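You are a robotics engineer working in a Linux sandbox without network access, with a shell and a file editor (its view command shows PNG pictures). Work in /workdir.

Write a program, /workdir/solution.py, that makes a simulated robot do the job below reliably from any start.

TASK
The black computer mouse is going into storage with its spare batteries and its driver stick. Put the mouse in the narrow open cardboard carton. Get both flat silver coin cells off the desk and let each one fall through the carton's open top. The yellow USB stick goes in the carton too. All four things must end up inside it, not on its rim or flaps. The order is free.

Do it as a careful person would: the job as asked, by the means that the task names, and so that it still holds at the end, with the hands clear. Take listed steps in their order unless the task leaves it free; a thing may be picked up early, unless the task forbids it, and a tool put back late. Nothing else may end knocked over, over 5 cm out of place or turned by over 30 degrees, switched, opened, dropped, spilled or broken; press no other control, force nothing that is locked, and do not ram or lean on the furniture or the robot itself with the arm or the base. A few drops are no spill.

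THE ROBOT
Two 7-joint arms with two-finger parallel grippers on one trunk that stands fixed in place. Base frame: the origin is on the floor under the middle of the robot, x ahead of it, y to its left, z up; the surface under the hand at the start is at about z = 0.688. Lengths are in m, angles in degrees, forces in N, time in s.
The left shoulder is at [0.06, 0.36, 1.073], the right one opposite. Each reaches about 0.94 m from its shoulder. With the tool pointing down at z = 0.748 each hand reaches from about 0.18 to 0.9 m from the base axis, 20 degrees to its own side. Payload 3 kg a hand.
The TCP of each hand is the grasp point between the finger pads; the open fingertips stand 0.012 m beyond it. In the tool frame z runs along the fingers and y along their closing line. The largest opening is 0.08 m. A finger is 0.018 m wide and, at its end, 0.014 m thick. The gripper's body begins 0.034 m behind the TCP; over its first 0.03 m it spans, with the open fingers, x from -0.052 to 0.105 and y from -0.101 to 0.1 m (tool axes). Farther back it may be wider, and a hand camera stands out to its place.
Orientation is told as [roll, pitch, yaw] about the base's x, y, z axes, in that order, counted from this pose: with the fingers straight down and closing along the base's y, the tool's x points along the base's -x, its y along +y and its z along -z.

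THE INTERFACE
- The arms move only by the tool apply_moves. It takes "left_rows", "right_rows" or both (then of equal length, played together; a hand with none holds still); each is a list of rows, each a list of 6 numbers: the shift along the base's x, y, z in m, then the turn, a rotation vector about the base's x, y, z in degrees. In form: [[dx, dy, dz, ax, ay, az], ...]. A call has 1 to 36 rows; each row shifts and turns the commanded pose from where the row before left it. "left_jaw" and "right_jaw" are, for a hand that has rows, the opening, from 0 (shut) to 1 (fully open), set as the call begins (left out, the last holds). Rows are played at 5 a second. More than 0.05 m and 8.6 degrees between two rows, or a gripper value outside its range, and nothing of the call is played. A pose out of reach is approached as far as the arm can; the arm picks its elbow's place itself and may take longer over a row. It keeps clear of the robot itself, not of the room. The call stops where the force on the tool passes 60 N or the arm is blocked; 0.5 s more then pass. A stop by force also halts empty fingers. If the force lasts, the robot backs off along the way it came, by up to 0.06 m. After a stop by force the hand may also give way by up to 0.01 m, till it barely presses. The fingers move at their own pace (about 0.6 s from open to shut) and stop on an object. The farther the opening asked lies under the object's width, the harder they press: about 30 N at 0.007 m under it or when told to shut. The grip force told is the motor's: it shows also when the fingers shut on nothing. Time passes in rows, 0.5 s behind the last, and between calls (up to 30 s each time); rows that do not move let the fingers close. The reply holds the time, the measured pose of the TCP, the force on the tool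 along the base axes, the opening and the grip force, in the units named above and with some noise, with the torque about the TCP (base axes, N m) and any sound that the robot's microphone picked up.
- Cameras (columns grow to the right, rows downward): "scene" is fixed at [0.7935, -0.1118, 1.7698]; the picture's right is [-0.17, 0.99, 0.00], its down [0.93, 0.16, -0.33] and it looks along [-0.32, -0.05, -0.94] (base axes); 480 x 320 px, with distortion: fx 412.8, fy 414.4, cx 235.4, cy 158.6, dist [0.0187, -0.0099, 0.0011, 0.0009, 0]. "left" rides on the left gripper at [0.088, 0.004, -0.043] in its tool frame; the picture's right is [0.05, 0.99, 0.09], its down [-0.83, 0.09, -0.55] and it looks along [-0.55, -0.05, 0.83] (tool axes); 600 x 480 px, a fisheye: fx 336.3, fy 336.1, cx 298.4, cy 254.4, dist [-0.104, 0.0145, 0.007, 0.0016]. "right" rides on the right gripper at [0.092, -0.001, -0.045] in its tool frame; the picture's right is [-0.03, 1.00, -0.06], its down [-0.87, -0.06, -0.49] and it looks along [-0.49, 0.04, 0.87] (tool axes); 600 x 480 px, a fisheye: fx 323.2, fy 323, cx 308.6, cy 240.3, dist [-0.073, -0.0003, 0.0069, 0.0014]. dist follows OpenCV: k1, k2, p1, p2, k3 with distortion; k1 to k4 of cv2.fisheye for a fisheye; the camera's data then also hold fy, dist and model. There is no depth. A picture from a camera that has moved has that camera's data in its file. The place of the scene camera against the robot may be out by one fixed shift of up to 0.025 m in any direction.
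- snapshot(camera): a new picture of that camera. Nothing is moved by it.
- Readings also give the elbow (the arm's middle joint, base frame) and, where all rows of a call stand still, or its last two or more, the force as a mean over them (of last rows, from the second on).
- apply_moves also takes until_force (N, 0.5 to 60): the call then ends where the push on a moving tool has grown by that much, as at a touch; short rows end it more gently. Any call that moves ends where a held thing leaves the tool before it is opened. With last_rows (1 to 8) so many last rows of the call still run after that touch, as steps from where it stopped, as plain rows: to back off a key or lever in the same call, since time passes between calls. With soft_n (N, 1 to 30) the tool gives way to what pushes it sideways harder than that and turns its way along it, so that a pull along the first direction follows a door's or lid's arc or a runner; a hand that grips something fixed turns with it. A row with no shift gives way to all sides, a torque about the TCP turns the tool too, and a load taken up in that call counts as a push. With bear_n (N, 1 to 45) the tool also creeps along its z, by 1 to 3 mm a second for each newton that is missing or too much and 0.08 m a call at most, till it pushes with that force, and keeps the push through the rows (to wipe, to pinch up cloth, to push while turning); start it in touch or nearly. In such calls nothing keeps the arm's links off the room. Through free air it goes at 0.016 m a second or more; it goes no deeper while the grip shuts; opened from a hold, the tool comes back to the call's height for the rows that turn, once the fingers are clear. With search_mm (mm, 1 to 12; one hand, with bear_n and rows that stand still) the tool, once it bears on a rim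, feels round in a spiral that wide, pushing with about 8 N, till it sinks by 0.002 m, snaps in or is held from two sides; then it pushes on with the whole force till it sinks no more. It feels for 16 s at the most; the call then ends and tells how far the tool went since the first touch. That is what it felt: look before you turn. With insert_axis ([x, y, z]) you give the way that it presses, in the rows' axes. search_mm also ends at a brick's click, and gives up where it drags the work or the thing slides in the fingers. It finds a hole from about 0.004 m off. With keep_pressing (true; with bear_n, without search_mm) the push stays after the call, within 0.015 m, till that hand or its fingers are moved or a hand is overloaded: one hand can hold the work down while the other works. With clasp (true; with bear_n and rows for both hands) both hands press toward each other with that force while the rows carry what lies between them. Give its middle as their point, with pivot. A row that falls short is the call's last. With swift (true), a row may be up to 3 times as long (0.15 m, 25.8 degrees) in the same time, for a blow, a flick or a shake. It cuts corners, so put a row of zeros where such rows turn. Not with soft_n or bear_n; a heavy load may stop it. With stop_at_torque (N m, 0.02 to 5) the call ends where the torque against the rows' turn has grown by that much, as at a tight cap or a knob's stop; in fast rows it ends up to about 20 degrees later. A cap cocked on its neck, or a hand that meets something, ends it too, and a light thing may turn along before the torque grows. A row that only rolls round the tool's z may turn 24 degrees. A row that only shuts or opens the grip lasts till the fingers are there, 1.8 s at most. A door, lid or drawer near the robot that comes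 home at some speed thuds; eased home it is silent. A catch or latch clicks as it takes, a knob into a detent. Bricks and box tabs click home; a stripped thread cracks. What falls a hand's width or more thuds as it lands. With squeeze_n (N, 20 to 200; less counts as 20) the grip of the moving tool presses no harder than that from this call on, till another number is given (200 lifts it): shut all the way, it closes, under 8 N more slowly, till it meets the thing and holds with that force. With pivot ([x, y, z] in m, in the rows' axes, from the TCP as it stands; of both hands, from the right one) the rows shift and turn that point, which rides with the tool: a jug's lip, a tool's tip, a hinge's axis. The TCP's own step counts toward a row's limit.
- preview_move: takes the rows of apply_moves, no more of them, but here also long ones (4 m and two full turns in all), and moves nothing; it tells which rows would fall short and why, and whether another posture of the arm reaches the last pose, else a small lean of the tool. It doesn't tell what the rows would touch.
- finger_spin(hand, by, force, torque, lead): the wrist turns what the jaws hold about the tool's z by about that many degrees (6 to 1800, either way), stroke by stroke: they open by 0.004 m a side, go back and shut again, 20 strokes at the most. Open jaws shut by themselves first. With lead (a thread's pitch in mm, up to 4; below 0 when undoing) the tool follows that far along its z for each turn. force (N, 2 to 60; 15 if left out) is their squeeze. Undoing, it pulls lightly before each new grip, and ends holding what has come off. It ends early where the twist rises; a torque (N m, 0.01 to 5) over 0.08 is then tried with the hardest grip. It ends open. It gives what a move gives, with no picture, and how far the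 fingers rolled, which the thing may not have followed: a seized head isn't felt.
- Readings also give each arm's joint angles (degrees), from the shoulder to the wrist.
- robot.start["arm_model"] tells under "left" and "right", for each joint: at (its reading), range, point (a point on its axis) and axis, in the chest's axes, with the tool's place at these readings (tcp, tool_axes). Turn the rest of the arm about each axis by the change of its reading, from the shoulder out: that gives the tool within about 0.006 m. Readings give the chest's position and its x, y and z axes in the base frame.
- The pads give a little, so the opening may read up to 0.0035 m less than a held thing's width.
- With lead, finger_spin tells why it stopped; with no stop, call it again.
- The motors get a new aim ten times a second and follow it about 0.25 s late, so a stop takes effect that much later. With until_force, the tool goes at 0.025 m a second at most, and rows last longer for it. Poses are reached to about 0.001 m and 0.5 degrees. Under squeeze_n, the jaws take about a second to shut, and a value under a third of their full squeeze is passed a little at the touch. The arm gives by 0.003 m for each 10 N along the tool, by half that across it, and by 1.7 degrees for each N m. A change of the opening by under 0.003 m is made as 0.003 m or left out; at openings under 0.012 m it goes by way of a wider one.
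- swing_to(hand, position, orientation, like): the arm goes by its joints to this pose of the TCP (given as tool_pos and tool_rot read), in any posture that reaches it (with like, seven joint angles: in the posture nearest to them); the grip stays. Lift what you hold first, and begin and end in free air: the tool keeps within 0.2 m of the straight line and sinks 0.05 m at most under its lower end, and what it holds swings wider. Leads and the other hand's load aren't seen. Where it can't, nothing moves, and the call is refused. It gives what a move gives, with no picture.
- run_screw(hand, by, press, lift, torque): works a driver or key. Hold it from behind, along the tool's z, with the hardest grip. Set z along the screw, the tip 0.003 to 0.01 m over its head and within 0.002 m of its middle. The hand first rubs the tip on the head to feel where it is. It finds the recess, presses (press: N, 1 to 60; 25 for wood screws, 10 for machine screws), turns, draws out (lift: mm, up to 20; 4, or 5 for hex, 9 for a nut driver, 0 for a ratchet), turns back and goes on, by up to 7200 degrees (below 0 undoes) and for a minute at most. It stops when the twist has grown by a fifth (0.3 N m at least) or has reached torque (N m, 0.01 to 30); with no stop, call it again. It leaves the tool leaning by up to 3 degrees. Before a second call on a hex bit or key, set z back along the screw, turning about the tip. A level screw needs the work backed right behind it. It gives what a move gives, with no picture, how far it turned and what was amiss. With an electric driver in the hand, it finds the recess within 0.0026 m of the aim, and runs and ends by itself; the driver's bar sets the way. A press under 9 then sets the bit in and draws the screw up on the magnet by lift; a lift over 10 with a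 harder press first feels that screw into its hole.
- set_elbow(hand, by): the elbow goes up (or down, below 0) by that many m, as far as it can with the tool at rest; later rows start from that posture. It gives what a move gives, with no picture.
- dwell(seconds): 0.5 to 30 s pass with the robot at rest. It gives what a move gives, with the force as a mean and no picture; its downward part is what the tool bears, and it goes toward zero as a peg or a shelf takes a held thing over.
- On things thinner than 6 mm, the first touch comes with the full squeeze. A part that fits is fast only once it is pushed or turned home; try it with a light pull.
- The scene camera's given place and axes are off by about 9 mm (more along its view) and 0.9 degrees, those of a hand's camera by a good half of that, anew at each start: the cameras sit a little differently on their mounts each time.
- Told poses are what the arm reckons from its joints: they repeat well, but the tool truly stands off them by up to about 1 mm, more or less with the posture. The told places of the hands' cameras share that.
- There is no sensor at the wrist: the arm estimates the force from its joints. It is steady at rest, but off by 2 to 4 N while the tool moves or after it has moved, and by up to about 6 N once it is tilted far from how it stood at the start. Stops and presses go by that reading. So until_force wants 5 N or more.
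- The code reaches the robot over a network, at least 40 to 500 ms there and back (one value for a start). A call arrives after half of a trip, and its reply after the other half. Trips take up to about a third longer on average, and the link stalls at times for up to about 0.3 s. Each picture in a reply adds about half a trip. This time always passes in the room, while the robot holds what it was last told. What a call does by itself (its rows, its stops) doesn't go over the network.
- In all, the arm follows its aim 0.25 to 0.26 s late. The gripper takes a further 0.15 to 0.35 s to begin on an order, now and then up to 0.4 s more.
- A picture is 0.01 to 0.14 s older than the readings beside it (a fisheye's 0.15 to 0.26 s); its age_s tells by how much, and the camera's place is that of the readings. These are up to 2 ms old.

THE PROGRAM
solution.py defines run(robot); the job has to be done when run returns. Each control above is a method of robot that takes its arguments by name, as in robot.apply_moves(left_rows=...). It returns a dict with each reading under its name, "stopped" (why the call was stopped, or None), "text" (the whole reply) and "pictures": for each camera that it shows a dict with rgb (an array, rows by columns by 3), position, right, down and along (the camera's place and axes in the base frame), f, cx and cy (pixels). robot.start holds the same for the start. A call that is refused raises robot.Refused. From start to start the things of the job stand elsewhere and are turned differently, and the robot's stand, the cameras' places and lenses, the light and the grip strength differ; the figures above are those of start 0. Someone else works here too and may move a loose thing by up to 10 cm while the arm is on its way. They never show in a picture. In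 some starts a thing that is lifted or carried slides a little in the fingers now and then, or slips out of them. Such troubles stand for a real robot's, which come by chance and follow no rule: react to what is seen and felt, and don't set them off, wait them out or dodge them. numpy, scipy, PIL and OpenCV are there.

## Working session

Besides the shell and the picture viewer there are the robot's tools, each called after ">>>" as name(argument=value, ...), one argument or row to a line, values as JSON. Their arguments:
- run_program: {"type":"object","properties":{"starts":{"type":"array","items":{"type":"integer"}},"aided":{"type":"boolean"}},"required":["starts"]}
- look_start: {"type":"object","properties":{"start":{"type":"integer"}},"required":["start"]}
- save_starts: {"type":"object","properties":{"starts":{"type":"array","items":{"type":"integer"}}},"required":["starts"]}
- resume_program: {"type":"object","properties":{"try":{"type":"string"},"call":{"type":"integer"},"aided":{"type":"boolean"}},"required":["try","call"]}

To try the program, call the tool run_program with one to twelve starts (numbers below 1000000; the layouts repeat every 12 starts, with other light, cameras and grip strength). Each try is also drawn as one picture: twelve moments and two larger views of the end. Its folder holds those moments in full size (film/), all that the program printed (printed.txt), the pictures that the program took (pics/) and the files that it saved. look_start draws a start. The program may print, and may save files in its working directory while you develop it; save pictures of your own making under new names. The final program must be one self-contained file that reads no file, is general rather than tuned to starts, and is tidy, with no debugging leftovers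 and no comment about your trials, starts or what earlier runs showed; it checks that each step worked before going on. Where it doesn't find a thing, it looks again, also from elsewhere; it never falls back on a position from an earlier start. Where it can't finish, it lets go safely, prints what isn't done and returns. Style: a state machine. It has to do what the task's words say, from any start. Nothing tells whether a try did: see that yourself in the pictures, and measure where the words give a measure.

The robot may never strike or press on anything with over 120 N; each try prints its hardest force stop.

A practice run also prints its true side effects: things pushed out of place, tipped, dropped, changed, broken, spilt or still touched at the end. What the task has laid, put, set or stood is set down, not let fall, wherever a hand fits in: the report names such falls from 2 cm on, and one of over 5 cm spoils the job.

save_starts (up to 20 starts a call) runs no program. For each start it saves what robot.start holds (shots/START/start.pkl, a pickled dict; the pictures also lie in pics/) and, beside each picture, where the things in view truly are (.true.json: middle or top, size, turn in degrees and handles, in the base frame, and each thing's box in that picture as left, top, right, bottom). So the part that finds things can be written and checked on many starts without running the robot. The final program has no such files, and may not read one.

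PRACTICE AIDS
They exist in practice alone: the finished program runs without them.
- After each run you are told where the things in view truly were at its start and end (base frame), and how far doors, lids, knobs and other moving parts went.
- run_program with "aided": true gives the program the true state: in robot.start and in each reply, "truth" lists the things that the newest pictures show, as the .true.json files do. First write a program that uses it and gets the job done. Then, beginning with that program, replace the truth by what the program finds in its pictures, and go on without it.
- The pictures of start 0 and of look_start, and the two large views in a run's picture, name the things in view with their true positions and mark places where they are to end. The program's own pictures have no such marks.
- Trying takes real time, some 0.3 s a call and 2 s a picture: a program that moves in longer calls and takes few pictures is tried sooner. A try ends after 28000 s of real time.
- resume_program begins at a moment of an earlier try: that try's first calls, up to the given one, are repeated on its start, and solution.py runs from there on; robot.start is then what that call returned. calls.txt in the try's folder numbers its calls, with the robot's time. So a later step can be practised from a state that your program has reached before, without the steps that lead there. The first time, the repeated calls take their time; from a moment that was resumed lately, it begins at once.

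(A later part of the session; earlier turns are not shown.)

```bash
cd /workdir && cat dev/src/30_room.py dev/src/40_hand.py
```

```text
# ---------------------------------------------------------------- obstacles

def raised_points(views, centre, half, desk):
    """Plane-sweep stereo: the tops of low things, where at least three views agree on an edge."""
    cell, coarse, window = 0.002, 8, (7, 7)
    greys = [np.dstack([np.sqrt(cv2.GaussianBlur(v.rgb.mean(2, dtype=np.float32), (0, 0), 0.8) + 10), v.valid])
             for v in views]
    heights, layers = np.arange(-0.012, 0.075, 0.004), []
    for height in heights:
        grid = plane_grid(centre, half, cell * coarse, desk + height)
        total = squares = count = 0
        for view, grey in zip(views, greys):
            uv = cv2.resize(view.project(grid).astype(np.float32), None, fx=coarse, fy=coarse)
            value, seen = cv2.split(cv2.remap(grey, uv, None, cv2.INTER_LINEAR))
            seen = (cv2.blur(seen, window) > 0.99).astype(np.float32)
            value -= cv2.blur(value, window)
            value *= seen / np.sqrt(cv2.blur(value ** 2, window) + 0.2 ** 2)
            total, squares, count = total + value, squares + value ** 2, count + seen
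        layers.append((cv2.blur(total ** 2 - squares, window) / np.maximum(count * (count - 1), 7))[::3, ::3])
    best = np.argmax(layers, 0)
    sure = (np.max(layers, 0) > 0.6) & (heights[best] > 0.014) & (best < len(heights) - 1)
    rows, cols = np.nonzero(ndimage.binary_opening(sure, np.ones((2, 2))))
    corner = grid[0, 0, :2] - (coarse - 1) / 2 * cell
    return np.c_[corner + 3 * cell * np.c_[rows, cols], desk + heights[best[rows, cols]]]


def dark_hull(views, centre, desk):
    """Space carving: the skin of the tall black things round a place, which no view can see through."""
    cell = 0.006
    space = np.array([plane_grid(centre, 0.22, cell, z) for z in desk + np.arange(0.075, 0.31, cell)])
    dark, sightings = np.ones(space.shape[:3], bool), 0
    for view in views:
        uv = view.project(space)
        seen = bilinear(view.valid, uv) > 0.99
        shade = cv2.medianBlur((view.rgb / view.white).max(2), 3)
        dark &= ~seen | (bilinear(shade, uv) < 0.3)
        sightings = sightings + seen
    solid = ndimage.binary_opening(dark & (sightings >= 4), np.ones((3, 3, 3)))
    return space[solid & ~ndimage.binary_erosion(solid)]


def match_template(views, measure, inside, outside, centre, height):
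    """The level pose near a centre at which a measure is highest at the inside probes against the outside ones."""
    places, yaws = plane_grid(centre, 0.4, 0.016, height)[8:-8].reshape(-1, 3), range(-27, 28, 3)
    points = places[:, None, None, None] + np.array([np.array([inside, outside]) @ turn(Z, yaw).T for yaw in yaws])
    score = 0
    for view in views:
        values = bilinear(np.dstack([measure(view.rgb / np.float32(255)), view.valid]), view.project(points))
        score = score - (np.diff(values[..., 0], axis=2)[:, :, 0] * values[..., 1].min(2)).sum(2)
    place, yaw = np.unravel_index(score.argmax(), score.shape)
    return Pose(places[place], turn(Z, yaws[yaw]))


def monitor_points(views, desk, scale):
    """Points all over the monitor, which is found as an upright rectangle that is brighter than its surroundings."""
    half = np.array([0, 0.266, 0.152]) * scale
    border = np.array([(0, y, z) for y, z in itertools.product(range(-2, 3), repeat=2) if 2 in (abs(y), abs(z))]) / 2
    middle = match_template(views, lambda rgb: cv2.blur(rgb.min(2), (5, 5)) ** 2, border * (half - 0.018),
                            border * (half + 0.018), (0.9, -0.4), desk + 0.238 * scale)
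    return middle.out(lattice(-half - [0, 0.02, 0.02], half + 0.02, 0.015))


def woodiness(rgb):
    """From 0 to 1: whether the hue is warmer than that of the wall, which fills much of the picture."""
    warmth = cv2.blur((rgb[..., 0] - rgb[..., 2]) / (rgb.sum(2) + 0.1), (3, 3))
    return cv2.blur(np.clip((warmth - np.percentile(warmth, 25)) / 0.1 - 0.2, 0, 1), (5, 5))


def shelf_points(views, desk, scale):
    """Points all round the wooden wall shelves, which are found by the near corner of the lower one."""
    front, end = np.linspace(0.02, 0.3, 8)[:, None] * Y, np.linspace(0.02, 0.17, 4)[:, None] * X
    inside = np.vstack([front - 0.014 * Z, end + 0.008 * Y, end + 0.07 * Y])
    outside = np.vstack([front - 0.036 * Z, end - 0.008 * Y - 0.025 * Z, end - 0.07 * Y])
    corner = match_template(views, woodiness, inside * scale, outside * scale, (0.85, 0.4), desk + 0.42 * scale)
    log("   shelf", corner.p, round(heading(corner.R[:, 0])))
    block = lattice((-0.022, -0.006, -0.03), (0.24, 0.4, 0.4), 0.02)
    return corner.out(block[(block == block.min(0)).any(1)])


def between(poses, spacing):
    """The poses along the straight pieces of a path, from its end back to its start."""
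    yield poses[-1]
    for a, b in zip(poses[::-1], poses[-2::-1]):
        step = a.step_to(b)
        count = 1 + int((np.linalg.norm(step[:3]) + 0.002 * np.linalg.norm(step[3:])) / spacing)
        yield from (a.stepped(step * (k + 1) / count) for k in range(count))


def box_distances(pose, boxes, points, reach=0.02):
    """Each point's distance from the nearest of the boxes that ride on a pose, up to the reach."""
    local = pose.into(points)
    near = ((local > boxes[:, 0].min(0) - reach) & (local < boxes[:, 1].max(0) + reach)).all(1)
    outside = np.maximum(np.maximum(boxes[:, 0] - local[near, None], local[near, None] - boxes[:, 1]), 0)
    distances = np.full(len(points), reach)
    distances[near] = np.minimum(np.sqrt((outside ** 2).sum(2).min(1)), reach)
    return distances


class Room:
    """What the robot keeps clear of: the desk, exactly known shapes and roughly seen points.

    Its costs grow as the clearance shrinks, and are infinite at a collision."""

    def __init__(self, desk, exact, rough):
        self.desk, self.exact, self.rough = desk, exact, rough
        self.tree = cKDTree(np.vstack([exact, rough]))

    def hand_cost(self, poses, boxes):
        corners = np.vstack([box_corners(*box) for box in boxes[FINGER_BOXES:]])
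        exact, rough, lowest = 0.02, np.full(len(self.rough), 0.02), 0.02
        for pose in poses:
            lowest = min(lowest, pose.out(corners)[:, 2].min() - self.desk)
            exact = min(exact, box_distances(pose, boxes, self.exact).min(initial=1))
            if min(lowest, exact) < 0.002:
                return np.inf
            rough = np.minimum(rough, box_distances(pose, boxes, self.rough))
        if (rough == 0).sum() > 60:
            return np.inf
        return (80 * (1 - exact / 0.02) ** 3 + 40 * (1 - lowest / 0.02) ** 3
                + 10 * np.sqrt(((1 - rough / 0.02) ** 3).sum()))

    def arm_costs(self, arm, postures):
        centres, radii = arm.links(postures)
        clear = np.minimum(self.tree.query(centres, distance_upper_bound=0.12)[0], centres[..., 2] - self.desk - 0.02)
        clear = (clear - radii).min(1)
        return np.where(clear < -0.01, np.inf, 100 * np.maximum(1 - clear / 0.045, 0) ** 2)


# ---------------------------------------------------------------- planning

Route = namedtuple("Route", "cost poses opening posture", defaults=(None, None, None))
SWIVELS = (0, -25, 25, -45, 45, -60, 60)


def best_route(arm, options, room, boxes):
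    """The cheapest of the routes that the arm can follow without a collision, with its first posture.

    boxes gives the hand's shape for an opening."""
    options = sorted(options, key=lambda option: option.cost)
    best = Route(np.inf)
    for first in range(0, len(options), 40):
        batch = [option for option in options[first:first + 40] if option.cost < best.cost]
        if not batch:
            break
        ends = [option.poses[k] for option in batch for _ in SWIVELS for k in (0, -1)]
        postures, slack = arm.solve(ends, np.tile(np.repeat(SWIVELS, 2), len(batch)))
        for option, q, spare in zip(batch, postures.reshape(len(batch), -1, 2, 7),
                                    slack.reshape(len(batch), -1, 2).min(2)):
            usable = (spare > 3) & (np.abs(q[:, 0, 3:] - q[:, 1, 3:]).max(1) < 80)
            if not usable.any() or option.cost >= best.cost:
                continue
            way = np.linspace(q[:, 0], q[:, 1], 7)
            costs = (np.where(usable, option.cost, np.inf) + 0.3 * np.abs(SWIVELS) + 2 * np.maximum(15 - spare, 0)
                     + room.arm_costs(arm, way.reshape(-1, 7)).reshape(7, -1).max(0))
            if costs.min() < best.cost:
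                total = costs.min() + room.hand_cost(between(option.poses, 0.015), boxes(option.opening))
                if total < best.cost:
                    best = option._replace(cost=total, posture=q[costs.argmin(), 0])
    return best


def downward(yaw, pitch=0.0, roll=0.0):
    """Tool axes with the fingers down. The camera stands opposite the yaw; a pitch above zero raises it."""
    return turn(Z, yaw) @ turn(X, roll) @ turn(Y, pitch) @ TOOL_DOWN


def viewing_options(hand, eye, target):
    """Poses in which the camera faces the target from the eye's place or from nearer the shoulder.

    The hand had best stay over the target or the near edge of the desk: beyond are the monitor and the shelves."""
    for yaw, pitch, back in itertools.product(range(-180, 180, 30), (-25, -10, 5, 20), (0, 0.05, 0.1, 0.16)):
        R, place = downward(yaw, pitch), eye + back * unit(hand.arm.shoulder + 0.2 * Z - eye)
        pose = Pose(place - R @ hand.lens.p, R)
        askew = np.degrees(np.arccos(unit(target - place) @ R @ hand.lens.R @ unit([0, -0.15, 1])))
        astray = max(min(gap(pose.p, target) - 0.04, pose.p[0] - 0.55), 0)
        if askew < 28:
            yield Route(askew + 0.15 * abs(yaw) + 1000 * back + 800 * astray, [pose])


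def pinch_options(thing, cruise):
    """Routes down to a flat thing; leaning fingers meet it with their lowest corner."""
    narrow = thing.WIDTH * thing.scale + 0.014
    if isinstance(thing, Cell):
        grips = [(yaw, 0, narrow) for yaw in np.arange(-180, 180, 7.5)]
    else:
        along = heading(thing.pose.R[:, 0])
        grips = [(along + yaw, roll, narrow) for yaw in (0, 180) for roll in (0, 5, -5)]
        grips += [(along + yaw, 0, MAX_OPENING) for yaw in (90, -90)]
    for (yaw, roll, opening), pitch in itertools.product(grips, (0, 8, -8, 15, -15, 22, -21, -25, -28, -31, 30, -34, 38)):
        R = downward(yaw, pitch, roll)
        corner = np.array([-np.clip(pitch / 20, -1, 1) * (PAD_HALF - 0.002), 0, TIP])
        drop = np.abs(R[2]) @ [PAD_HALF, opening / 2 + 0.008, TIP]
        goal = Pose(thing.pose.p - R @ corner, R).at_height(thing.pose.p[2] + drop)
        near, middle = goal @ Pose(-0.03 * Z), goal @ Pose(-0.09 * Z)
        cost = abs(pitch) + 4 * abs(roll) + 0.03 * abs(wrap(yaw)) + 1000 * (opening - narrow)
        yield Route(cost, [middle.at_height(cruise), middle, near, goal], opening)


def waist_options(mouse, cruise):
    """Routes down to a grip across the mouse: at the rear of its buttons or, if it is overturned, by its sole's rim."""
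    overturned = mouse.pose.R[2, 2] < 0
    over = turn(X, 180 * overturned)
    grip = [Mouse.BUTTONS[0] * mouse.scale + 0.002, 0, 0.002 if overturned else 0.012 * mouse.scale + TIP]
    up, inward = mouse.pose.R @ over @ Z, unit([-0.2, -np.sign(mouse.pose.p[1]), 0])
    for yaw, pitch, roll, aside in itertools.product((0, 180), (0, 8, -8, 16), (0, 3, -3), (0, 0.06)):
        goal = mouse.pose @ Pose(grip, over @ downward(yaw, pitch, roll))
        near, middle = goal.shifted(0.035 * up), goal.shifted(0.09 * up + aside * inward)
        cost = abs(pitch) + 5 * abs(roll) + 50 * aside + yaw
        yield Route(cost, [middle.at_height(cruise), middle, near, goal], MAX_OPENING)


def held_over(giver):
    """The half turn about its length of a mouse that is held from below, else no turn."""
    return turn(X, 180 * (giver.load.pose.R[2, 2] > 0))


def nose_grip(giver):
    """The second hand's grip in the held mouse's frame: from the nose, just short of the first hand's fingers."""
    mouse = giver.load
    pads = mouse.pose.into(box_corners(*giver.boxes()[0]))
    return Pose([pads[:, 0].max() + 0.0035 + TIP, 0, 0.019 * mouse.scale], held_over(giver) @ downward(180, -90))


def way_in(goal, run_up, cruise, opening=None):
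    """The route that comes down from the cruising height and ends with a run along the fingers."""
    before = goal @ Pose(-run_up * Z)
    return Route(0, [before.at_height(max(cruise, before.p[2])), before, goal], opening)


def lowest_clear_pose(pose, up, boxes, points, margin):
    """The pose to which the hand can come down along a line without nearing the points."""
    local, way = pose.into(points)[:, None], np.where(np.abs(up @ pose.R) < 1e-6, 1e-6, up @ pose.R)
    a, b = (local - boxes[:, 0] + margin) / way, (local - boxes[:, 1] - margin) / way
    first, last = np.minimum(a, b).max(2), np.maximum(a, b).min(2)
    return pose.shifted(up * last[first < last].max(initial=0))


def release_options(carton, hand):
    """Routes that lower the hand's load into the carton as deep as the hand fits.

    A long load that leans goes in slantwise, along a line through the middle of the mouth."""
    opening = min(hand.width + 0.009, MAX_OPENING)
    load, boxes = hand.load.points, hand.boxes(opening)
    rim = np.linspace(CARTON_EDGES[:, 0], CARTON_EDGES[:, 1], 3).reshape(-1, 3)
    rim = carton.place(np.unique(rim[rim[:, 2] > Carton.RIM - 0.001], axis=0))
    mouth = np.array([Carton.FLAP[0], Carton.TUCK[1], Carton.FLAP[2]]) * carton.scale - 0.001
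    for yaw, forward, along in itertools.product(range(0, 360, 15), (-8, 0, 8, 16, 28), range(-40, 41, 8)):
        R = turn(Y, along) @ turn(X, forward) @ downward(yaw)
        spread = load @ R.T
        heights = spread[:, 2]
        slant = np.array([np.tan(np.radians(0.55 * along)) * (np.ptp(heights) > 0.07), 0, 1])
        shadow = spread - spread[:, 2:] * slant
        play = (mouth - np.ptp(shadow, axis=0) / 2)[:2].min()
        if play < 0.002:
            continue
        in_mouth = Pose(mouth[2] * Z - (shadow.min(0) + shadow.max(0)) / 2, R)
        on_floor = carton.pose @ in_mouth.shifted((0.015 - heights.min() - mouth[2]) * slant)
        up = carton.pose.R @ slant
        goal = lowest_clear_pose(on_floor, up, boxes, rim, 0.007)
        above = goal.shifted(up * max(carton.top + 0.02 - heights.min() - goal.p[2], 0.03))
        fall, behind_lid = goal.p[2] + heights.mean() - carton.pose.p[2], max(R[1, 0], 0)
        cost = 1000 * fall + 200 * max(1 - play / 0.016, 0) ** 2 + np.hypot(forward, along) + 30 * behind_lid
        yield Route(cost, [above, goal], opening)


def set_down_options(hand, places, cruise):
    """Routes that lay the hand's load flat on one of the places, each of which comes with a cost."""
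    opening, load = min(hand.width + 0.02, MAX_OPENING), hand.load.points
    pitch = min(range(-30, 46, 3), key=lambda pitch: np.ptp(load @ downward(0, pitch)[2]))
    under = -(load @ downward(0, pitch)[2]).min()
    for (place, cost), yaw in itertools.product(places, range(-180, 180, 45)):
        R = downward(yaw, pitch)
        goal = Pose(place - R @ load.mean(0), R).at_height(place[2] + under)
        askew = abs(heading(R @ hand.load.pose.R[:, 0]))
        yield Route(cost + 0.2 * askew, [goal.at_height(cruise + under), goal], opening)


# ---------------------------------------------------------------- moving the hands

class Setback(Exception):
    """A step did not work out as planned."""


def rows_between(start, end, speed):
    """Rows for a straight move that starts and ends softly."""
    step = start.step_to(end)
    size = max(np.linalg.norm(step[:3]) / (speed / 5), np.linalg.norm(step[3:]) / min(8, 3 + 30 * speed), 0.1)
    count = int(np.ceil(size + 2 * min(1, size)))
    pace = np.minimum(np.minimum(np.arange(count) + 1, count - np.arange(count)), 3)
    return np.outer(pace / pace.sum(), step)


class Hand:
    """One arm with its gripper. Both hands share the dict of latest readings."""

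    def __init__(self, name, robot, readings):
        self.name, self.robot, self.readings = name, robot, readings
        chest = Pose(readings["chest position"], np.transpose(readings["chest axes"]))
        self.arm = Kinematics(readings["arm_model"][name], chest)
        self.side = float(np.sign(self.arm.shoulder[1]))
        self.lens = self.pose.inverse() @ self.view(readings).pose
        self.load = None            # the held thing, placed in the tool frame
        self.lost = None            # a thing that has slipped out, where it left the fingers
        self.way_back = []          # poses that lead back to free air, the nearest last

    def reading(self, key):
        return np.array(self.readings[f"{self.name}_{key}"], float)

    @property
    def pose(self):
        lean = Rotation.from_euler("xyz", self.reading("tool_rot"), degrees=True)
        return Pose(self.reading("tool_pos"), lean.as_matrix() @ TOOL_DOWN)

    @property
    def width(self):
        return float(self.reading("width"))

    @property
    def posture(self):
        return self.reading("joint angles")

    def view(self, reply):
        return View(self.name, reply["pictures"][self.name], self.pose, self.width)

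    def boxes(self, opening=None):
        """The bare hand at that opening; without one, the hand as it is now, with its load."""
        boxes = hand_boxes(self.width if opening is None else opening, self.lens.p)
        if opening is None and self.load:
            return np.vstack([boxes, [(self.load.points.min(0), self.load.points.max(0))]])
        return boxes

    @property
    def points(self):
        """Points on the arm, the hand and its load."""
        centres, radii = self.arm.links(self.posture[None])
        balls = centres[0] + radii[:, None] * unit(list(itertools.product((-1, 0, 1), repeat=3)))[:, None]
        return np.vstack([balls.reshape(-1, 3)] + [self.pose.out(box_edges(*box)) for box in self.boxes()])

    def call(self, control, **arguments):
        """Runs one of the robot's controls and gives the reason why it stopped, if it did."""
        try:
            self.readings.update(getattr(self.robot, control)(**arguments))
        except self.robot.Refused as refusal:
            return f"refused: {refusal}"
        self.check_grip()
        return self.readings["stopped"]

    def check_grip(self):
        if not self.load:
            return
        gone = "left the tool" in (self.readings["stopped"] or "")
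        if gone or self.width < 0.6 * self.load.GRIP_RANGE[0] * self.load.scale:
            self.lost, self.load = self.load.carried(self.pose), None
            raise Setback(f"the {self.lost.NAME} slipped out of the fingers")

    def check_arrival(self, target, stopped, tolerance=0.004):
        step = self.pose.step_to(target)
        if np.linalg.norm(step[:3]) > tolerance or np.linalg.norm(step[3:]) > 750 * tolerance:
            raise Setback(f"the {self.name} hand fell short of its aim ({stopped or 'out of reach'})")

    def play(self, rows, opening=None, **options):
        if opening is not None:
            options[f"{self.name}_jaw"] = float(np.clip(opening / MAX_OPENING, 0, 1))
        for first in range(0, len(rows), 36):
            options[f"{self.name}_rows"] = np.asarray(rows[first:first + 36]).tolist()
            stopped = self.call("apply_moves", **options)
            if stopped:
                return stopped
        return None

    def move(self, target, speed=0.2, opening=None, **options):
        return self.play(np.vstack([rows_between(self.pose, target, speed), np.zeros(6)]), opening, **options)

    def reach(self, target, speed, opening=None, **options):
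        self.check_arrival(target, self.move(target, speed, opening, **options))

    def follow(self, poses, speed, opening=None, **options):
        """Leaves free air through these poses and remembers the way back."""
        for pose in poses:
            self.way_back.append(self.pose)
            self.reach(pose, speed, opening, **options)

    def swing_along(self, postures, target):
        """Swings through a chain of postures to the target; a piece that is refused is done in rows."""
        for posture, pose in zip(postures[1:], self.arm.poses(postures)[1:-1] + [target]):
            lean = Rotation.from_matrix(pose.R @ TOOL_DOWN).as_euler("xyz", degrees=True)
            stopped = self.call("swing_to", hand=self.name, position=pose.p.tolist(), orientation=lean.tolist(),
                                like=posture.tolist())
            if stopped and stopped.startswith("refused"):
                stopped = self.move(pose)
            self.check_arrival(pose, stopped, 0.004 if pose is target else 0.03)

    def back_out(self):
        """Returns to free air along the way that it came."""
        path = [self.pose] + [pose for pose in reversed(self.way_back) if pose.p[2] > self.pose.p[2] + 0.002]
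        if path[1:]:
            self.play(np.vstack([rows_between(a, b, np.clip(1.5 * np.linalg.norm(b.p - a.p), 0.04, 0.15))
                                 for a, b in zip(path, path[1:])]))
        self.way_back = []

    def set_opening(self, opening, **options):
        self.play(np.zeros((6, 6)), opening, **options)

    def grip(self, thing, squeeze):
        """Shuts on a thing and checks the hold by the opening."""
        opening = self.width
        self.set_opening(0, squeeze_n=squeeze)
        if not thing.GRIP_RANGE[0] < self.width / thing.scale < thing.GRIP_RANGE[1]:
            self.set_opening(opening)
            raise Setback(f"the {self.name} hand missed the {thing.NAME}")
        self.load = thing.carried(self.pose.inverse())

    def let_go(self, opening):
        self.load = None
        self.set_opening(opening)

    def put_down(self, depth):
        """Lowers the load till it touches, by that much at most, lets go and gives it as it then lies."""
        self.way_back.append(self.pose)
        self.move(self.pose.shifted(-depth * Z), 0.02, until_force=5)
        thing = self.load.carried(self.pose)
        self.let_go(min(self.width + 0.02, MAX_OPENING))
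        self.back_out()
        return thing
```

```bash
cd /workdir && cat dev/src/45_place.py
```

```text
# ---------------------------------------------------------------- the workplace

Lead = namedtuple("Lead", "thing score")


class CartonMoved(Setback):
    """The carton has to be found anew."""


class Workplace:
    """What is known of the desk and of what stands on it, and the means to get about and to look there."""

    # places of the TCP for an overview (x, outward y, outward yaw, pitch); the last is where a hand waits
    STATIONS = ((0.5, 0.44, -35, 12), (0.55, 0.22, 0, 22), (0.53, 0.04, 35, 4), (0.42, 0.4, 10, 0))
    # the same for a look at the wall, with how much higher they are
    WALL_STATIONS = ((0.38, 0.32, 15, -30, 0.27 * Z), (0.45, 0.16, 30, -35, 0.2 * Z))

    def __init__(self, robot):
        self.robot = robot
        readings = dict(robot.start)
        self.hands = [Hand(name, robot, readings) for name in HANDS]
        self.overview_height = float(np.mean([hand.pose.p[2] for hand in self.hands]))
        self.desk = self.overview_height - 0.45         # a first guess, till it is measured
        self.carton = None
        self.floor_shade = 0.0                          # how light the carton's floor was at the last look
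        self.clutter = self.tall_clutter = self.furniture = np.zeros((0, 3))
        self.first_views = []                           # the desk as it was before anything was moved
        self.survey = Survey()
        for hand in self.hands:
            self.survey.add(hand.view(robot.start), self.desk)

    # ---- getting about

    def other(self, hand):
        return self.hands[1 - self.hands.index(hand)]

    def hand_for(self, place):
        return min(self.hands, key=lambda hand: gap(hand.arm.shoulder, place + 0.15 * Y))

    @property
    def packing_hand(self):
        return self.hand_for(self.carton.pose.p)

    @property
    def cruise_height(self):
        return self.carton.top + 0.05

    def room(self, *things, give=(0, 0, 0)):
        """The obstacles, with these things among them and with the carton shifted by as much as it may give."""
        fixed = [self.carton.surface(0.004) + give, self.furniture] if self.carton else []
        return Room(self.desk, np.vstack(fixed + [thing.points for thing in things]),
                    np.vstack([self.clutter, self.tall_clutter]))

    def bare_places(self):
        """Bare places on the desk, each with a cost for its edge or other things nearby and for a long reach."""
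        places, cloud = plane_grid((0.58, 0.06), 0.24, 0.04, self.desk).reshape(-1, 3), self.survey.cloud
        on_desk = cloud[(np.abs(cloud - [0, -0.1, self.desk + 0.015]) < (np.inf, 0.5, 0.02)).all(1)]
        outward = np.array([level(way) for way in range(155, 206, 5)]).T
        to_edge = (np.percentile(on_desk @ outward, 96, axis=0) - places @ outward).min(1)
        to_things = cKDTree(np.vstack([self.clutter, self.carton.points])[:, :2]).query(places[:, :2], 6)[0][:, -1]
        reach = np.array([max(gap(hand.arm.shoulder, place) for hand in self.hands) for place in places])
        shortfalls = np.maximum([0.07 - to_edge, 0.12 - to_things, reach - 0.74], 0)
        bare = (to_edge > -0.01) & (to_things > 0.045)
        return list(zip(places[bare], (1000, 800, 500) @ shortfalls[:, bare]))

    def plan(self, hand, options, where, rooms=None):
        """The best of the routes in the first of the rooms that has a free one."""
        options = list(options)
        for room in rooms or [self.room(self.other(hand))]:
            route = best_route(hand.arm, options, room, hand.boxes)
            if route.poses:
                return route
        raise Setback(f"the {hand.name} hand finds no free way {where}")

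    def plan_meeting(self, giver, taker):
        """Routes of both hands to where the mouse changes hands: nose up, and if possible low over a bare place."""
        room, cruise, costs, meetings = self.room(), self.cruise_height + 0.05, [], []
        for (place, cost), height, yaw in itertools.product(self.bare_places(), (0.15, 0.22, cruise - self.desk),
                                                            (65, 90, 115)):
            costs.append(cost + 250 * height + 0.2 * abs(yaw - 90))
            meetings.append(Pose(place + height * Z, turn(Z, taker.side * yaw) @ turn(Y, -45) @ held_over(giver)))
        held, grip = giver.load.pose.inverse(), nose_grip(giver)
        offers = [way_in(meeting @ held, 0.11, cruise) for meeting in meetings]
        fetches = [way_in(meeting @ grip, 0.08, cruise, MAX_OPENING) for meeting in meetings]
        for hand, routes in ((giver, offers), (taker, fetches)):
            spare = hand.arm.solve([route.poses[-1] for route in routes], np.zeros(len(routes)))[1]
            costs = np.where(spare > 3, costs, np.inf)
        best, least = None, np.inf
        for k in np.argsort(costs):
            if costs[k] >= least:
                break
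            fetch = best_route(taker.arm, [fetches[k]], room, taker.boxes)
            offer = best_route(giver.arm, [offers[k]] if costs[k] + fetch.cost < least else [], room, giver.boxes)
            if costs[k] + fetch.cost + offer.cost < least:
                best, least = (offer, fetch), costs[k] + fetch.cost + offer.cost
        if not best:
            raise Setback("the hands find no place to meet")
        log("   meeting", round(least), round(best[0].cost), round(best[1].cost), best[1].poses[-1].p - self.desk * Z, round(heading(best[0].poses[-1].R[:, 2])))
        return best

    def best_way(self, hand, posture):
        """The chain of postures to that one which keeps clearest of the room, and its cost."""
        room, rated = self.room(self.other(hand)), []
        for way in hand.arm.ways(hand.posture, posture):
            fine = np.linspace(way[:-1], way[1:], 12)[1:].reshape(-1, 7)
            cost = room.hand_cost(hand.arm.poses(fine), hand.boxes()) + 0.6 * room.arm_costs(hand.arm, fine).max()
            rated.append((way, cost + 10 * len(rated)))
        return min(rated, key=lambda pair: pair[1])

    def go_to_station(self, hand, x, y, yaw, pitch, shift=(0, 0, 0)):
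        pose = Pose([x, hand.side * y, self.overview_height], downward(hand.side * yaw, pitch)).shifted(shift)
        if np.linalg.norm(hand.pose.step_to(pose) * [1, 1, 1, 0.001, 0.001, 0.001]) > 0.01:
            hand.swing_along(self.best_way(hand, hand.arm.solve([pose], [0])[0][0])[0], pose)

    def park(self, hand):
        """Takes a hand out of the other's way, to where it has the carton in sight."""
        x, y, yaw, pitch = self.STATIONS[-1]
        if self.carton:
            yaw, pitch = hand.side * heading(self.carton.pose.p - [x - 0.1, hand.side * y, 0]), -15
        self.go_to_station(hand, x, y, yaw, pitch)

    def travel(self, hand, route):
        """Goes to the start of a route, by way of the waiting place if the direct way is not free."""
        way, cost = self.best_way(hand, route.posture)
        if cost > 70:
            self.park(hand)
            way, cost = self.best_way(hand, route.posture)
        if cost > 100:
            raise Setback(f"the way of the {hand.name} hand is not free")
        hand.swing_along(way, route.poses[0])

    # ---- looking

    def look(self, hand):
        hand.call("dwell", seconds=0.5)
        return self.survey.correct(hand.view(self.robot.snapshot(camera=hand.name)))

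    def look_round(self, hand, target, offsets):
        """Pictures of the target from these offsets, as far as the camera gets there or near."""
        self.park(self.other(hand))
        room, views = self.room(self.other(hand)), []
        for offset in offsets:
            route = best_route(hand.arm, viewing_options(hand, target + offset, target), room, hand.boxes)
            if route.poses:
                self.travel(hand, route)
                views.append(self.past_hands(self.look(hand)))
        return views

    def past_hands(self, view):
        """The view without the other hand and without what the hands hold."""
        for hand in self.hands:
            if hand.load:
                view = view.without(hand.pose.out(hand.load.points))
            if hand.name != view.hand and view.sees(hand.pose.p):
                view = view.without(hand.pose.out(np.vstack([box_corners(*box) for box in hand.boxes()])))
        return view

    def take_overview(self, shift):
        views = []
        for hand in self.hands:
            self.go_to_station(hand, *self.STATIONS[-1])
        for hand, station in itertools.product(self.hands, self.STATIONS):
            self.go_to_station(hand, *station, shift)
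            views.append(self.look(hand))
        return views

    def look_at_wall(self):
        hand, views = self.hands[0], []
        for station in self.WALL_STATIONS:
            self.go_to_station(hand, *station)
            views.append(self.look(hand))
        self.park(hand)
        return views

    def look_round_carton(self, first):
        ring = [0.13 * level(first + angle) + 0.38 * Z for angle in (0, 90, 180, 270)]
        return self.look_round(self.packing_hand, self.carton.pose.p, ring)

    # ---- making sense of the pictures

    def measure(self, views):
        """Calibrates the cameras, then finds the desk, the carton and whatever else stands about."""
        for view in views:
            self.survey.add(view, self.desk)
        self.survey.adjust()
        views, cloud = self.survey.views, self.survey.cloud
        if desk_height(cloud) is None:
            raise Setback("the desk is not to be seen")
        self.desk = desk_height(cloud)
        for view in views:
            self.hands[HANDS.index(view.hand)].lens = view.tool.inverse() @ view.pose
        carton = find_carton(views, self.desk, (0.7, 0.25), 0.4) or find_carton(views, self.desk, (0.7, -0.25), 0.4)
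        if not carton:
            raise Setback("the carton is not to be seen")
        clutter = np.vstack([raised_points([view for view in views if view.pose.p[1] * side > -0.1],
                                           [0.65, 0.39 * side], 0.4, self.desk) for side in (1, -1)])
        self.carton, self.clutter = carton, clutter[~carton.covers(clutter, 0.025)]
        self.first_views = [view.without(carton.points) for view in views]

    def map_furniture(self):
        scale = self.carton.scale
        self.furniture = np.vstack([monitor_points(self.survey.views, self.desk, scale),
                                    shelf_points(self.look_at_wall(), self.desk, scale)])

    def in_reach(self, place):
        return place[0] > 0.22 and any(gap(hand.arm.shoulder, place) < 0.95 for hand in self.hands)

    def find(self, finder, views, centre, half, least):
        """Leads to those of the things that a finder gives which lie on the desk outside the carton, the best first."""
        views = [view.without(self.carton.screen) for view in views]
        leads = []
        for thing, score in finder(views, centre, half, self.desk, self.carton.scale) if views else []:
            place = thing.pose.p
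            bare = isinstance(thing, Mouse) or (np.linalg.norm((self.clutter - place)[:, :2], axis=1) < 0.02).sum() <= 3
            if score > least and bare and self.in_reach(place) and not self.carton.covers(place):
                leads.append(Lead(thing, score))
        return sorted(leads, key=lambda lead: -lead.score)

    def changes(self, overview):
        """Places within reach where something has come or gone since the first overview."""
        views = [view.without(self.carton.points) for view in overview]
        grid = plane_grid(*Mouse.SEARCH_AREA, 0.0025, self.desk + 0.008)
        return list(filter(self.in_reach, changed_places(views, self.first_views, grid)))

    def map_round_mouse(self, mouse, views):
        """Adds the tall things that hang over the mouse's own place, such as a microphone, to the obstacles."""
        views = views + [view for view in self.survey.views if view.hand == views[0].hand]
        self.tall_clutter = dark_hull(views, mouse.pose.p, self.desk)

    def clear_place(self, mouse):
        """Takes the mouse itself from the obstacles."""
        self.clutter = self.clutter[(np.abs(mouse.own(self.clutter)[:, :2]) > (0.07, 0.048)).any(1)]
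        self.tall_clutter = self.tall_clutter[np.linalg.norm(self.tall_clutter - mouse.pose.p, axis=1) > 0.11]

    def check_carton(self, *views):
        """Makes sure that the pictures show the carton in its known place, if they show that place."""
        gains = [prominence(self.carton, [view]) for view in map(self.past_hands, views)
                 if view.sees(self.carton.points).mean() > 0.5]
        log("   carton support", np.round(gains, 2))
        if gains and np.mean(gains) < 0.125:
            raise CartonMoved("the carton is no longer where it was")

    def locate_carton(self, aside):
        """Looks for the carton round the place where it was, from so many degrees aside of the shoulder."""
        hand, known = self.packing_hand, self.carton
        toward = heading(hand.arm.shoulder - known.pose.p) + hand.side * aside
        offsets = [0.22 * level(toward + swing) + 0.38 * Z for swing in (-50, 0, 50)]
        views = self.look_round(hand, known.place(0.09 * Z), offsets) + [self.past_hands(self.look(self.other(hand)))]
        carton = find_carton(views, self.desk, known.pose.p, 0.2, [known.scale])
        if not carton:
            raise CartonMoved("the carton is not to be seen")
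        self.carton, self.clutter = carton, self.clutter[~carton.covers(self.clutter, 0.025)]

    def look_into_carton(self):
        """Counts what is to be seen on the carton's floor. The mouse shows by darkening it."""
        above = (self.cruise_height + 0.07 - self.desk) * Z - 0.005 * self.carton.pose.R[:, 1]
        contents = Counter()
        for view in self.look_round(self.packing_hand, self.carton.pose.p, [above]):
            carton = refine_carton(self.carton, [view], 0.001, (20, 12, 6, 4, 3, 2))
            floor = carton.place(plane_grid((0, 0), 1, 0.05, 0.003) * [0.062, 0.028, 1])
            colours = cv2.blur(view.colours(floor)[0] / view.white, (5, 3)) + 0.004
            warmth, shade = np.log(colours[..., 0] / colours[..., 2]), colours.mean(2)
            cells = Cell.find_rims([view], carton.pose.p, 0.09, self.desk + 0.003, carton.scale)
            contents[Cell] = sum(1 for cell, score in cells if score > 0.66 and carton.covers(cell.pose.p))
            contents[Stick] = int(np.mean(warmth > np.median(warmth) + 0.5) > 0.025)
            contents[Mouse] = int(np.mean(shade < 0.7 * self.floor_shade) > 0.3 and edge_support(carton, [view]) > 0.5)
            log("   inside", contents[Cell], np.round([np.mean(warmth > np.median(warmth) + 0.5), np.mean(shade < 0.7 * self.floor_shade), edge_support(carton, [view])], 3))
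            self.floor_shade = shade
        return contents

    def refit_load(self, holder, *views):
        """Corrects the mouse's place in the fingers by what the views show, and gives it as it is in the room."""
        held, fits = holder.load.carried(holder.pose), []
        for x, z, tilt in itertools.product((0, -0.008), (0, -0.008), (0, -0.2, 0.2)):
            fit = fit_shape(Mouse(held.pose.nudged([x, 0, z, 0, tilt, 0]), held.scale), views,
                            [0.004, 0.001, 0.004, 0.02, 0.1, 0.02, 0.002], (14, 9, 5, 3))
            fits.append((fit, edge_support(fit, views)))
            if fits[-1][1] > 0.66:
                break
        mouse, support = max(fits, key=lambda pair: pair[1])
        if support > 0.5:
            holder.load = mouse.carried(holder.pose.inverse())
        log("   refit", mouse.place([0, 0, .0185]), round(np.degrees(np.arccos(mouse.pose.R[2, 2]))), np.round(mouse.pose.into(holder.pose.p) * 1e3), round(support, 2), len(fits))
        return holder.load.carried(holder.pose)
```

```bash
cd /workdir && cat dev/src/50_job.py
```

```text
# ---------------------------------------------------------------- the job

class State(Enum):
    SURVEY = auto()         # calibrate the cameras, find the desk and the carton
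    SEARCH = auto()         # look anew for things that are missing
    CHOOSE = auto()         # decide what comes next
    INSPECT = auto()        # take a close look at it
    PICK = auto()
    HAND_OVER = auto()      # regrip the mouse by its nose, so that it goes in tail first
    RELEASE = auto()
    VERIFY = auto()         # see whether it has ended up inside
    RECOVER = auto()        # get back to free air after a setback
    FIND_CARTON = auto()
    SET_DOWN = auto()       # put down what cannot be packed as it is held
    FINISH = auto()
    END = auto()


class Job:
    """The state machine. Each state is a method that gives the next state or raises Setback."""

    WANTED = Counter({Stick: 1, Cell: 2, Mouse: 1})
    PATIENCE = 12           # setbacks with one thing before it is given up
    TRIES = 4               # setbacks at one place or with one hold before something else is tried

    def __init__(self, robot):
        self.place = Workplace(robot)
        self.leads = []
        self.missed = []                    # things as they lay when picking them up failed
        self.expected = []                  # things that are known to lie about there, however faintly they show
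        self.mouse_origin = None            # where the mouse lay, once it has been taken from there
        self.searched = False               # whether the desk has been searched since the last thing left a hand
        self.thing = self.hand = None       # what is being dealt with, and by which hand
        self.handed_over = self.carton_in_doubt = False
        self.tries_with_hold = 0
        self.let_in = Counter()             # things that have left the fingers over the carton's mouth
        self.packed = Counter()             # things that are known to be inside
        self.setbacks = Counter()           # by kind of thing and by state
        self.visits = Counter()

    def run(self):
        state = State.SURVEY
        while state is not State.END:
            self.visits[state] += 1
            try:
                state = getattr(self, f"do_{state.name.lower()}")()
            except Setback as setback:
                print(f"{state.name.lower()}: {setback}")
                state = self.after_setback(state, setback)
        for kind, count in (self.WANTED - self.packed).items():
            print(f"Not done: {count} {kind.NAME} is not in the carton.")

    def after_setback(self, state, setback):
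        self.setbacks.update([type(self.thing), state])
        if state is State.FINISH:
            return State.END
        if state is State.SURVEY:
            return State.SURVEY if self.setbacks[state] < self.TRIES else State.FINISH
        if state is State.SET_DOWN and self.setbacks[state] >= self.TRIES:
            return State.FINISH
        held_up_at_mouth = state is State.RELEASE and self.hand.way_back and self.hand.load
        self.carton_in_doubt |= isinstance(setback, CartonMoved) or bool(held_up_at_mouth)
        if state in (State.INSPECT, State.PICK) and not (self.hand.load or self.hand.lost):
            self.missed.append(self.thing)
            self.leads.append(Lead(self.thing, 0.8))
        return State.RECOVER

    @property
    def mouse_moved(self):
        return self.mouse_origin is not None

    @property
    def carton_gone(self):
        return self.setbacks[State.FIND_CARTON] >= self.TRIES

    def given_up(self, kind):
        return self.carton_gone or self.setbacks[kind] >= self.PATIENCE * self.WANTED[kind]

    def kinds_due(self):
        """What is to be packed next. The mouse goes in last, since it would hide the rest."""
        missing = [kind for kind in self.WANTED - self.packed if not self.given_up(kind)]
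        return [kind for kind in missing if kind is not Mouse] or missing

    def collect_leads(self, views):
        """Notes where the missing things seem to lie. What has been dealt with before must show clearly to count."""
        self.leads = []
        for kind, count in (self.WANTED - self.packed).items():
            dealt_with = self.let_in[kind] >= self.WANTED[kind] or (kind is Mouse and self.mouse_moved)
            least = kind.FROM_AFAR + 0.1 * dealt_with
            self.leads += self.place.find(kind.find, views, *kind.SEARCH_AREA, least)[:count + 1]

    def expect(self, thing, score):
        self.expected.append(thing)
        self.leads.append(Lead(thing, score))

    def expected_near(self, thing):
        return [other for other in self.expected if type(other) is type(thing) and gap(other.pose.p, thing.pose.p) < 0.06]

    def forget_leads(self, place):
        self.leads = [lead for lead in self.leads if gap(lead.thing.pose.p, place) > 0.012]

    def misses(self, thing):
        return sum(type(other) is type(thing) and gap(other.pose.p, thing.pose.p) < 0.012 for other in self.missed)

    def note_let_in(self, kind):
        self.let_in[kind] += 1
        self.searched = False

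    def hand_for_mouse(self, mouse):
        """The hand that will hand it over, unless that cannot get at it."""
        fetcher = self.place.other(self.place.packing_hand)
        too_far = gap(fetcher.arm.shoulder, mouse.pose.p) > 0.8
        in_reach = gap(self.place.packing_hand.arm.shoulder, mouse.pose.p) < 0.85
        return self.place.packing_hand if in_reach and (too_far or self.misses(mouse) >= self.TRIES - 1) else fetcher

    def way_on(self):
        """What is to happen to the thing that is held."""
        if not isinstance(self.thing, Mouse) or self.handed_over:
            return State.RELEASE
        camera_at_tail = self.hand.load.pose.R[0, 0] < 0
        return State.HAND_OVER if camera_at_tail and self.hand is not self.place.packing_hand else State.SET_DOWN

    def sight(self, thing, tolerance):
        """Makes sure that the thing still lies there, and gives how far it is off across the line of sight."""
        view = self.place.look(self.hand)
        seen = thing.sighted(view)
        if seen:
            ray, off = unit(thing.pose.p - view.pose.p), seen.pose.p - thing.pose.p
            off -= ray * (off @ ray)
            if np.linalg.norm(off) < tolerance:
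                return off * [1, 1, 0]
        if self.misses(thing) < 2:
            raise Setback(f"the {thing.NAME} is no longer where it was")
        return np.zeros(3)      # it has been found here time and again, so it is this one view that fails

    # ---- the states

    def do_survey(self):
        retries = self.visits[State.SURVEY] - 1
        self.place.measure(self.place.take_overview(0.025 * retries * level(130 * retries)))
        self.place.map_furniture()
        self.collect_leads(self.place.survey.views)
        return State.CHOOSE

    def do_search(self):
        place, angle = self.place, 40 * self.visits[State.SEARCH]
        self.setbacks.update(3 * self.kinds_due())
        mouse_astray = self.mouse_moved and Mouse in self.kinds_due()
        overview = place.take_overview(0.03 * (not mouse_astray) * level(angle))
        self.collect_leads(overview + place.look_round_carton(angle))
        if mouse_astray:
            for spot in [spot for spot in place.changes(overview) if gap(spot, self.mouse_origin) > 0.06][:1]:
                self.expect(Mouse(Pose(spot), place.carton.scale), Mouse.FROM_AFAR)
        self.searched = True
        return State.CHOOSE

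    def do_choose(self):
        self.thing = None
        if not self.kinds_due():
            return State.FINISH
        leads = [lead for lead in self.leads
                 if type(lead.thing) in self.kinds_due() and self.misses(lead.thing) < self.TRIES]
        if leads:
            lead = max(leads, key=lambda lead: lead.score - 0.1 * self.misses(lead.thing))
            self.leads.remove(lead)
            self.thing = lead.thing
            return State.INSPECT
        # what went in at the mouth and is nowhere outside lies hidden in the carton
        outside = Counter(type(lead.thing) for lead in self.leads)
        hidden = (self.let_in & (self.WANTED - outside)) - self.packed
        if self.searched and hidden:
            self.packed += hidden
            return State.CHOOSE
        return State.SEARCH

    def do_inspect(self):
        place, guess = self.place, self.thing
        spot = guess.pose.at_height(place.desk).p
        if isinstance(guess, Mouse):
            self.hand = self.hand_for_mouse(guess)
            offsets = np.array([(-0.1, -0.14, 0.42), (0.04, 0.02, 0.48), (-0.08, 0.17, 0.5), (-0.24, 0.07, 0.48),
                                (-0.1, 0.03, 0.46)]) * [1, -place.packing_hand.side, 1]
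            if self.mouse_moved and gap(spot, self.mouse_origin) > 0.25:
                offsets *= 0.78
        else:
            self.hand = place.hand_for((spot + place.carton.pose.p) / 2)
            away = heading(place.carton.outward(spot))
            offsets = [0.08 * level(away + swing) + (place.cruise_height - place.desk + 0.07) * Z for swing in (-55, 55)]
        views = place.look_round(self.hand, spot, offsets)
        seen = [lead for kind in self.kinds_due()
                for lead in place.find(kind.find, views, spot, 0.2, kind.FROM_CLOSE)[:self.WANTED[kind]]]
        for lead in seen:
            self.forget_leads(lead.thing.pose.p)
        self.leads += seen
        there = [thing for thing, _ in seen if type(thing) is type(guess) and gap(thing.pose.p, spot) < 0.06]
        if not there and self.expected_near(guess):
            there = [thing for thing, _ in place.find(guess.find_faint, views, spot, 0.05, guess.IF_EXPECTED)[:1]]
        if not there:
            return State.CHOOSE
        self.thing = min(there, key=lambda thing: gap(thing.pose.p, spot))
        self.forget_leads(self.thing.pose.p)
        if isinstance(guess, Mouse):
            if not self.mouse_moved:
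                place.map_round_mouse(self.thing, views)
            place.clear_place(guess)
            place.clear_place(self.thing)
        return State.PICK

    def do_pick(self):
        place, hand, thing = self.place, self.hand, self.thing
        is_mouse = isinstance(thing, Mouse)
        options = waist_options(thing, place.desk + 0.4) if is_mouse else pinch_options(thing, place.cruise_height)
        others = [place.other(hand)] + [other for other, _ in self.leads if not isinstance(other, Mouse)]
        # to get at a thing that lies right against the carton, the hand may ease the carton aside a little
        rooms = [place.room(*others, give=-give * place.carton.outward(thing.pose.p)) for give in (0, 0.007, 0.014)]
        route = place.plan(hand, options, f"to the {thing.NAME}", rooms)
        middle, near, goal = route.poses[1:]
        place.travel(hand, route)
        place.check_carton(place.look(hand), place.look(place.other(hand)))
        hand.follow([middle], 0.12, route.opening)
        place.check_carton(place.look(place.other(hand)))
        shift = 0.8 * self.sight(thing, 0.006)
        thing, near, goal = thing.carried(Pose(shift)), near.shifted(shift), goal.shifted(shift)
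        hand.follow([near], 0.06)
        self.sight(thing, 0.005)
        if is_mouse:
            hand.follow([goal], 0.02, until_force=6)
        else:
            hand.follow([goal.shifted(0.007 * Z)], 0.02, until_force=6)
            hand.play(np.tile([0, 0, -0.001, 0, 0, 0], (14, 1)), until_force=5)
        hand.grip(thing, 20 if isinstance(thing, Cell) else 40)
        self.expected = [other for other in self.expected if other not in self.expected_near(thing)]
        if is_mouse:
            self.leads = [lead for lead in self.leads if not isinstance(lead.thing, Mouse)]
            self.mouse_origin = self.mouse_origin if self.mouse_moved else thing.pose.p
        self.handed_over, self.tries_with_hold = False, 0
        hand.back_out()
        return self.way_on()

    def do_hand_over(self):
        place, giver = self.place, self.hand
        taker = place.other(giver)
        place.park(taker)
        offer, fetch = place.plan_meeting(giver, taker)
        place.travel(giver, offer)
        giver.follow(offer.poses[1:], 0.12)
        place.travel(taker, fetch)
        taker.follow([fetch.poses[1], fetch.poses[2] @ Pose(-0.05 * Z)], 0.1, MAX_OPENING)
        mouse = place.refit_load(giver, place.look(taker), place.look(giver))
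        grip = mouse.pose @ nose_grip(giver)
        taker.reach(grip @ Pose(-0.03 * Z), 0.06)
        taker.reach(grip, 0.025, until_force=6)
        taker.grip(mouse, 40)
        self.hand, self.handed_over, self.tries_with_hold = taker, True, 0
        giver.let_go(MAX_OPENING)
        giver.back_out()
        taker.back_out()
        place.refit_load(taker, place.look(taker), place.look(giver))
        return State.RELEASE

    def do_release(self):
        place, hand = self.place, self.hand
        watcher = place.other(hand)
        place.park(watcher)
        route = place.plan(hand, release_options(place.carton, hand), "into the carton")
        place.travel(hand, route)
        view = place.look(hand)
        place.check_carton(view, place.look(watcher))
        if isinstance(hand.load, Mouse):
            planned = hand.load.carried(hand.pose)
            if np.abs(place.refit_load(hand, view).points - planned.points)[:, :2].max() > 0.005:
                raise Setback("the mouse has shifted in the fingers")
        hand.follow(route.poses[1:], 0.025, until_force=6)
        place.check_carton(place.look(watcher))
        hand.let_go(route.opening)
        self.note_let_in(type(self.thing))
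        hand.back_out()
        return State.VERIFY

    def do_verify(self):
        self.packed |= self.place.look_into_carton() & self.let_in
        return State.CHOOSE

    def do_recover(self):
        place = self.place
        for hand in sorted(place.hands, key=lambda hand: bool(hand.load)):
            hand.back_out()
        if self.carton_in_doubt and not self.carton_gone:
            return State.FIND_CARTON
        if self.thing is None:
            return State.CHOOSE
        kind, hand = type(self.thing), self.hand
        if hand.lost:
            self.thing, hand.lost = hand.lost, None
            if kind is not Mouse:       # the mouse may tumble some way off, the others land where they fall
                self.expected.append(self.thing)
            if not place.carton.covers(self.thing.pose.p, 0.06):
                return State.INSPECT
            self.note_let_in(kind)
            self.leads.append(Lead(self.thing, 0.6))
            return State.VERIFY
        if not hand.load:
            return State.CHOOSE
        self.tries_with_hold += 1
        return State.SET_DOWN if self.tries_with_hold >= self.TRIES or self.given_up(kind) else self.way_on()

    def do_find_carton(self):
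        self.place.locate_carton(25 * self.setbacks[State.FIND_CARTON])
        self.carton_in_doubt = False
        return State.RECOVER

    def do_set_down(self):
        place, hand = self.place, self.hand
        place.park(place.other(hand))
        route = place.plan(hand, set_down_options(hand, place.bare_places(), place.cruise_height), "down to the desk")
        place.travel(hand, route)
        hand.follow([route.poses[-1].shifted(0.04 * Z)], 0.1)
        self.expect(hand.put_down(0.046), 1.0)
        self.setbacks[type(self.thing)] += 1
        return State.CHOOSE

    def do_finish(self):
        for hand in self.place.hands:
            hand.back_out()
            if hand.load:
                hand.put_down(hand.pose.p[2] - self.place.desk)
            self.place.park(hand)
        return State.END


def run(robot):
    Job(robot).run()
```

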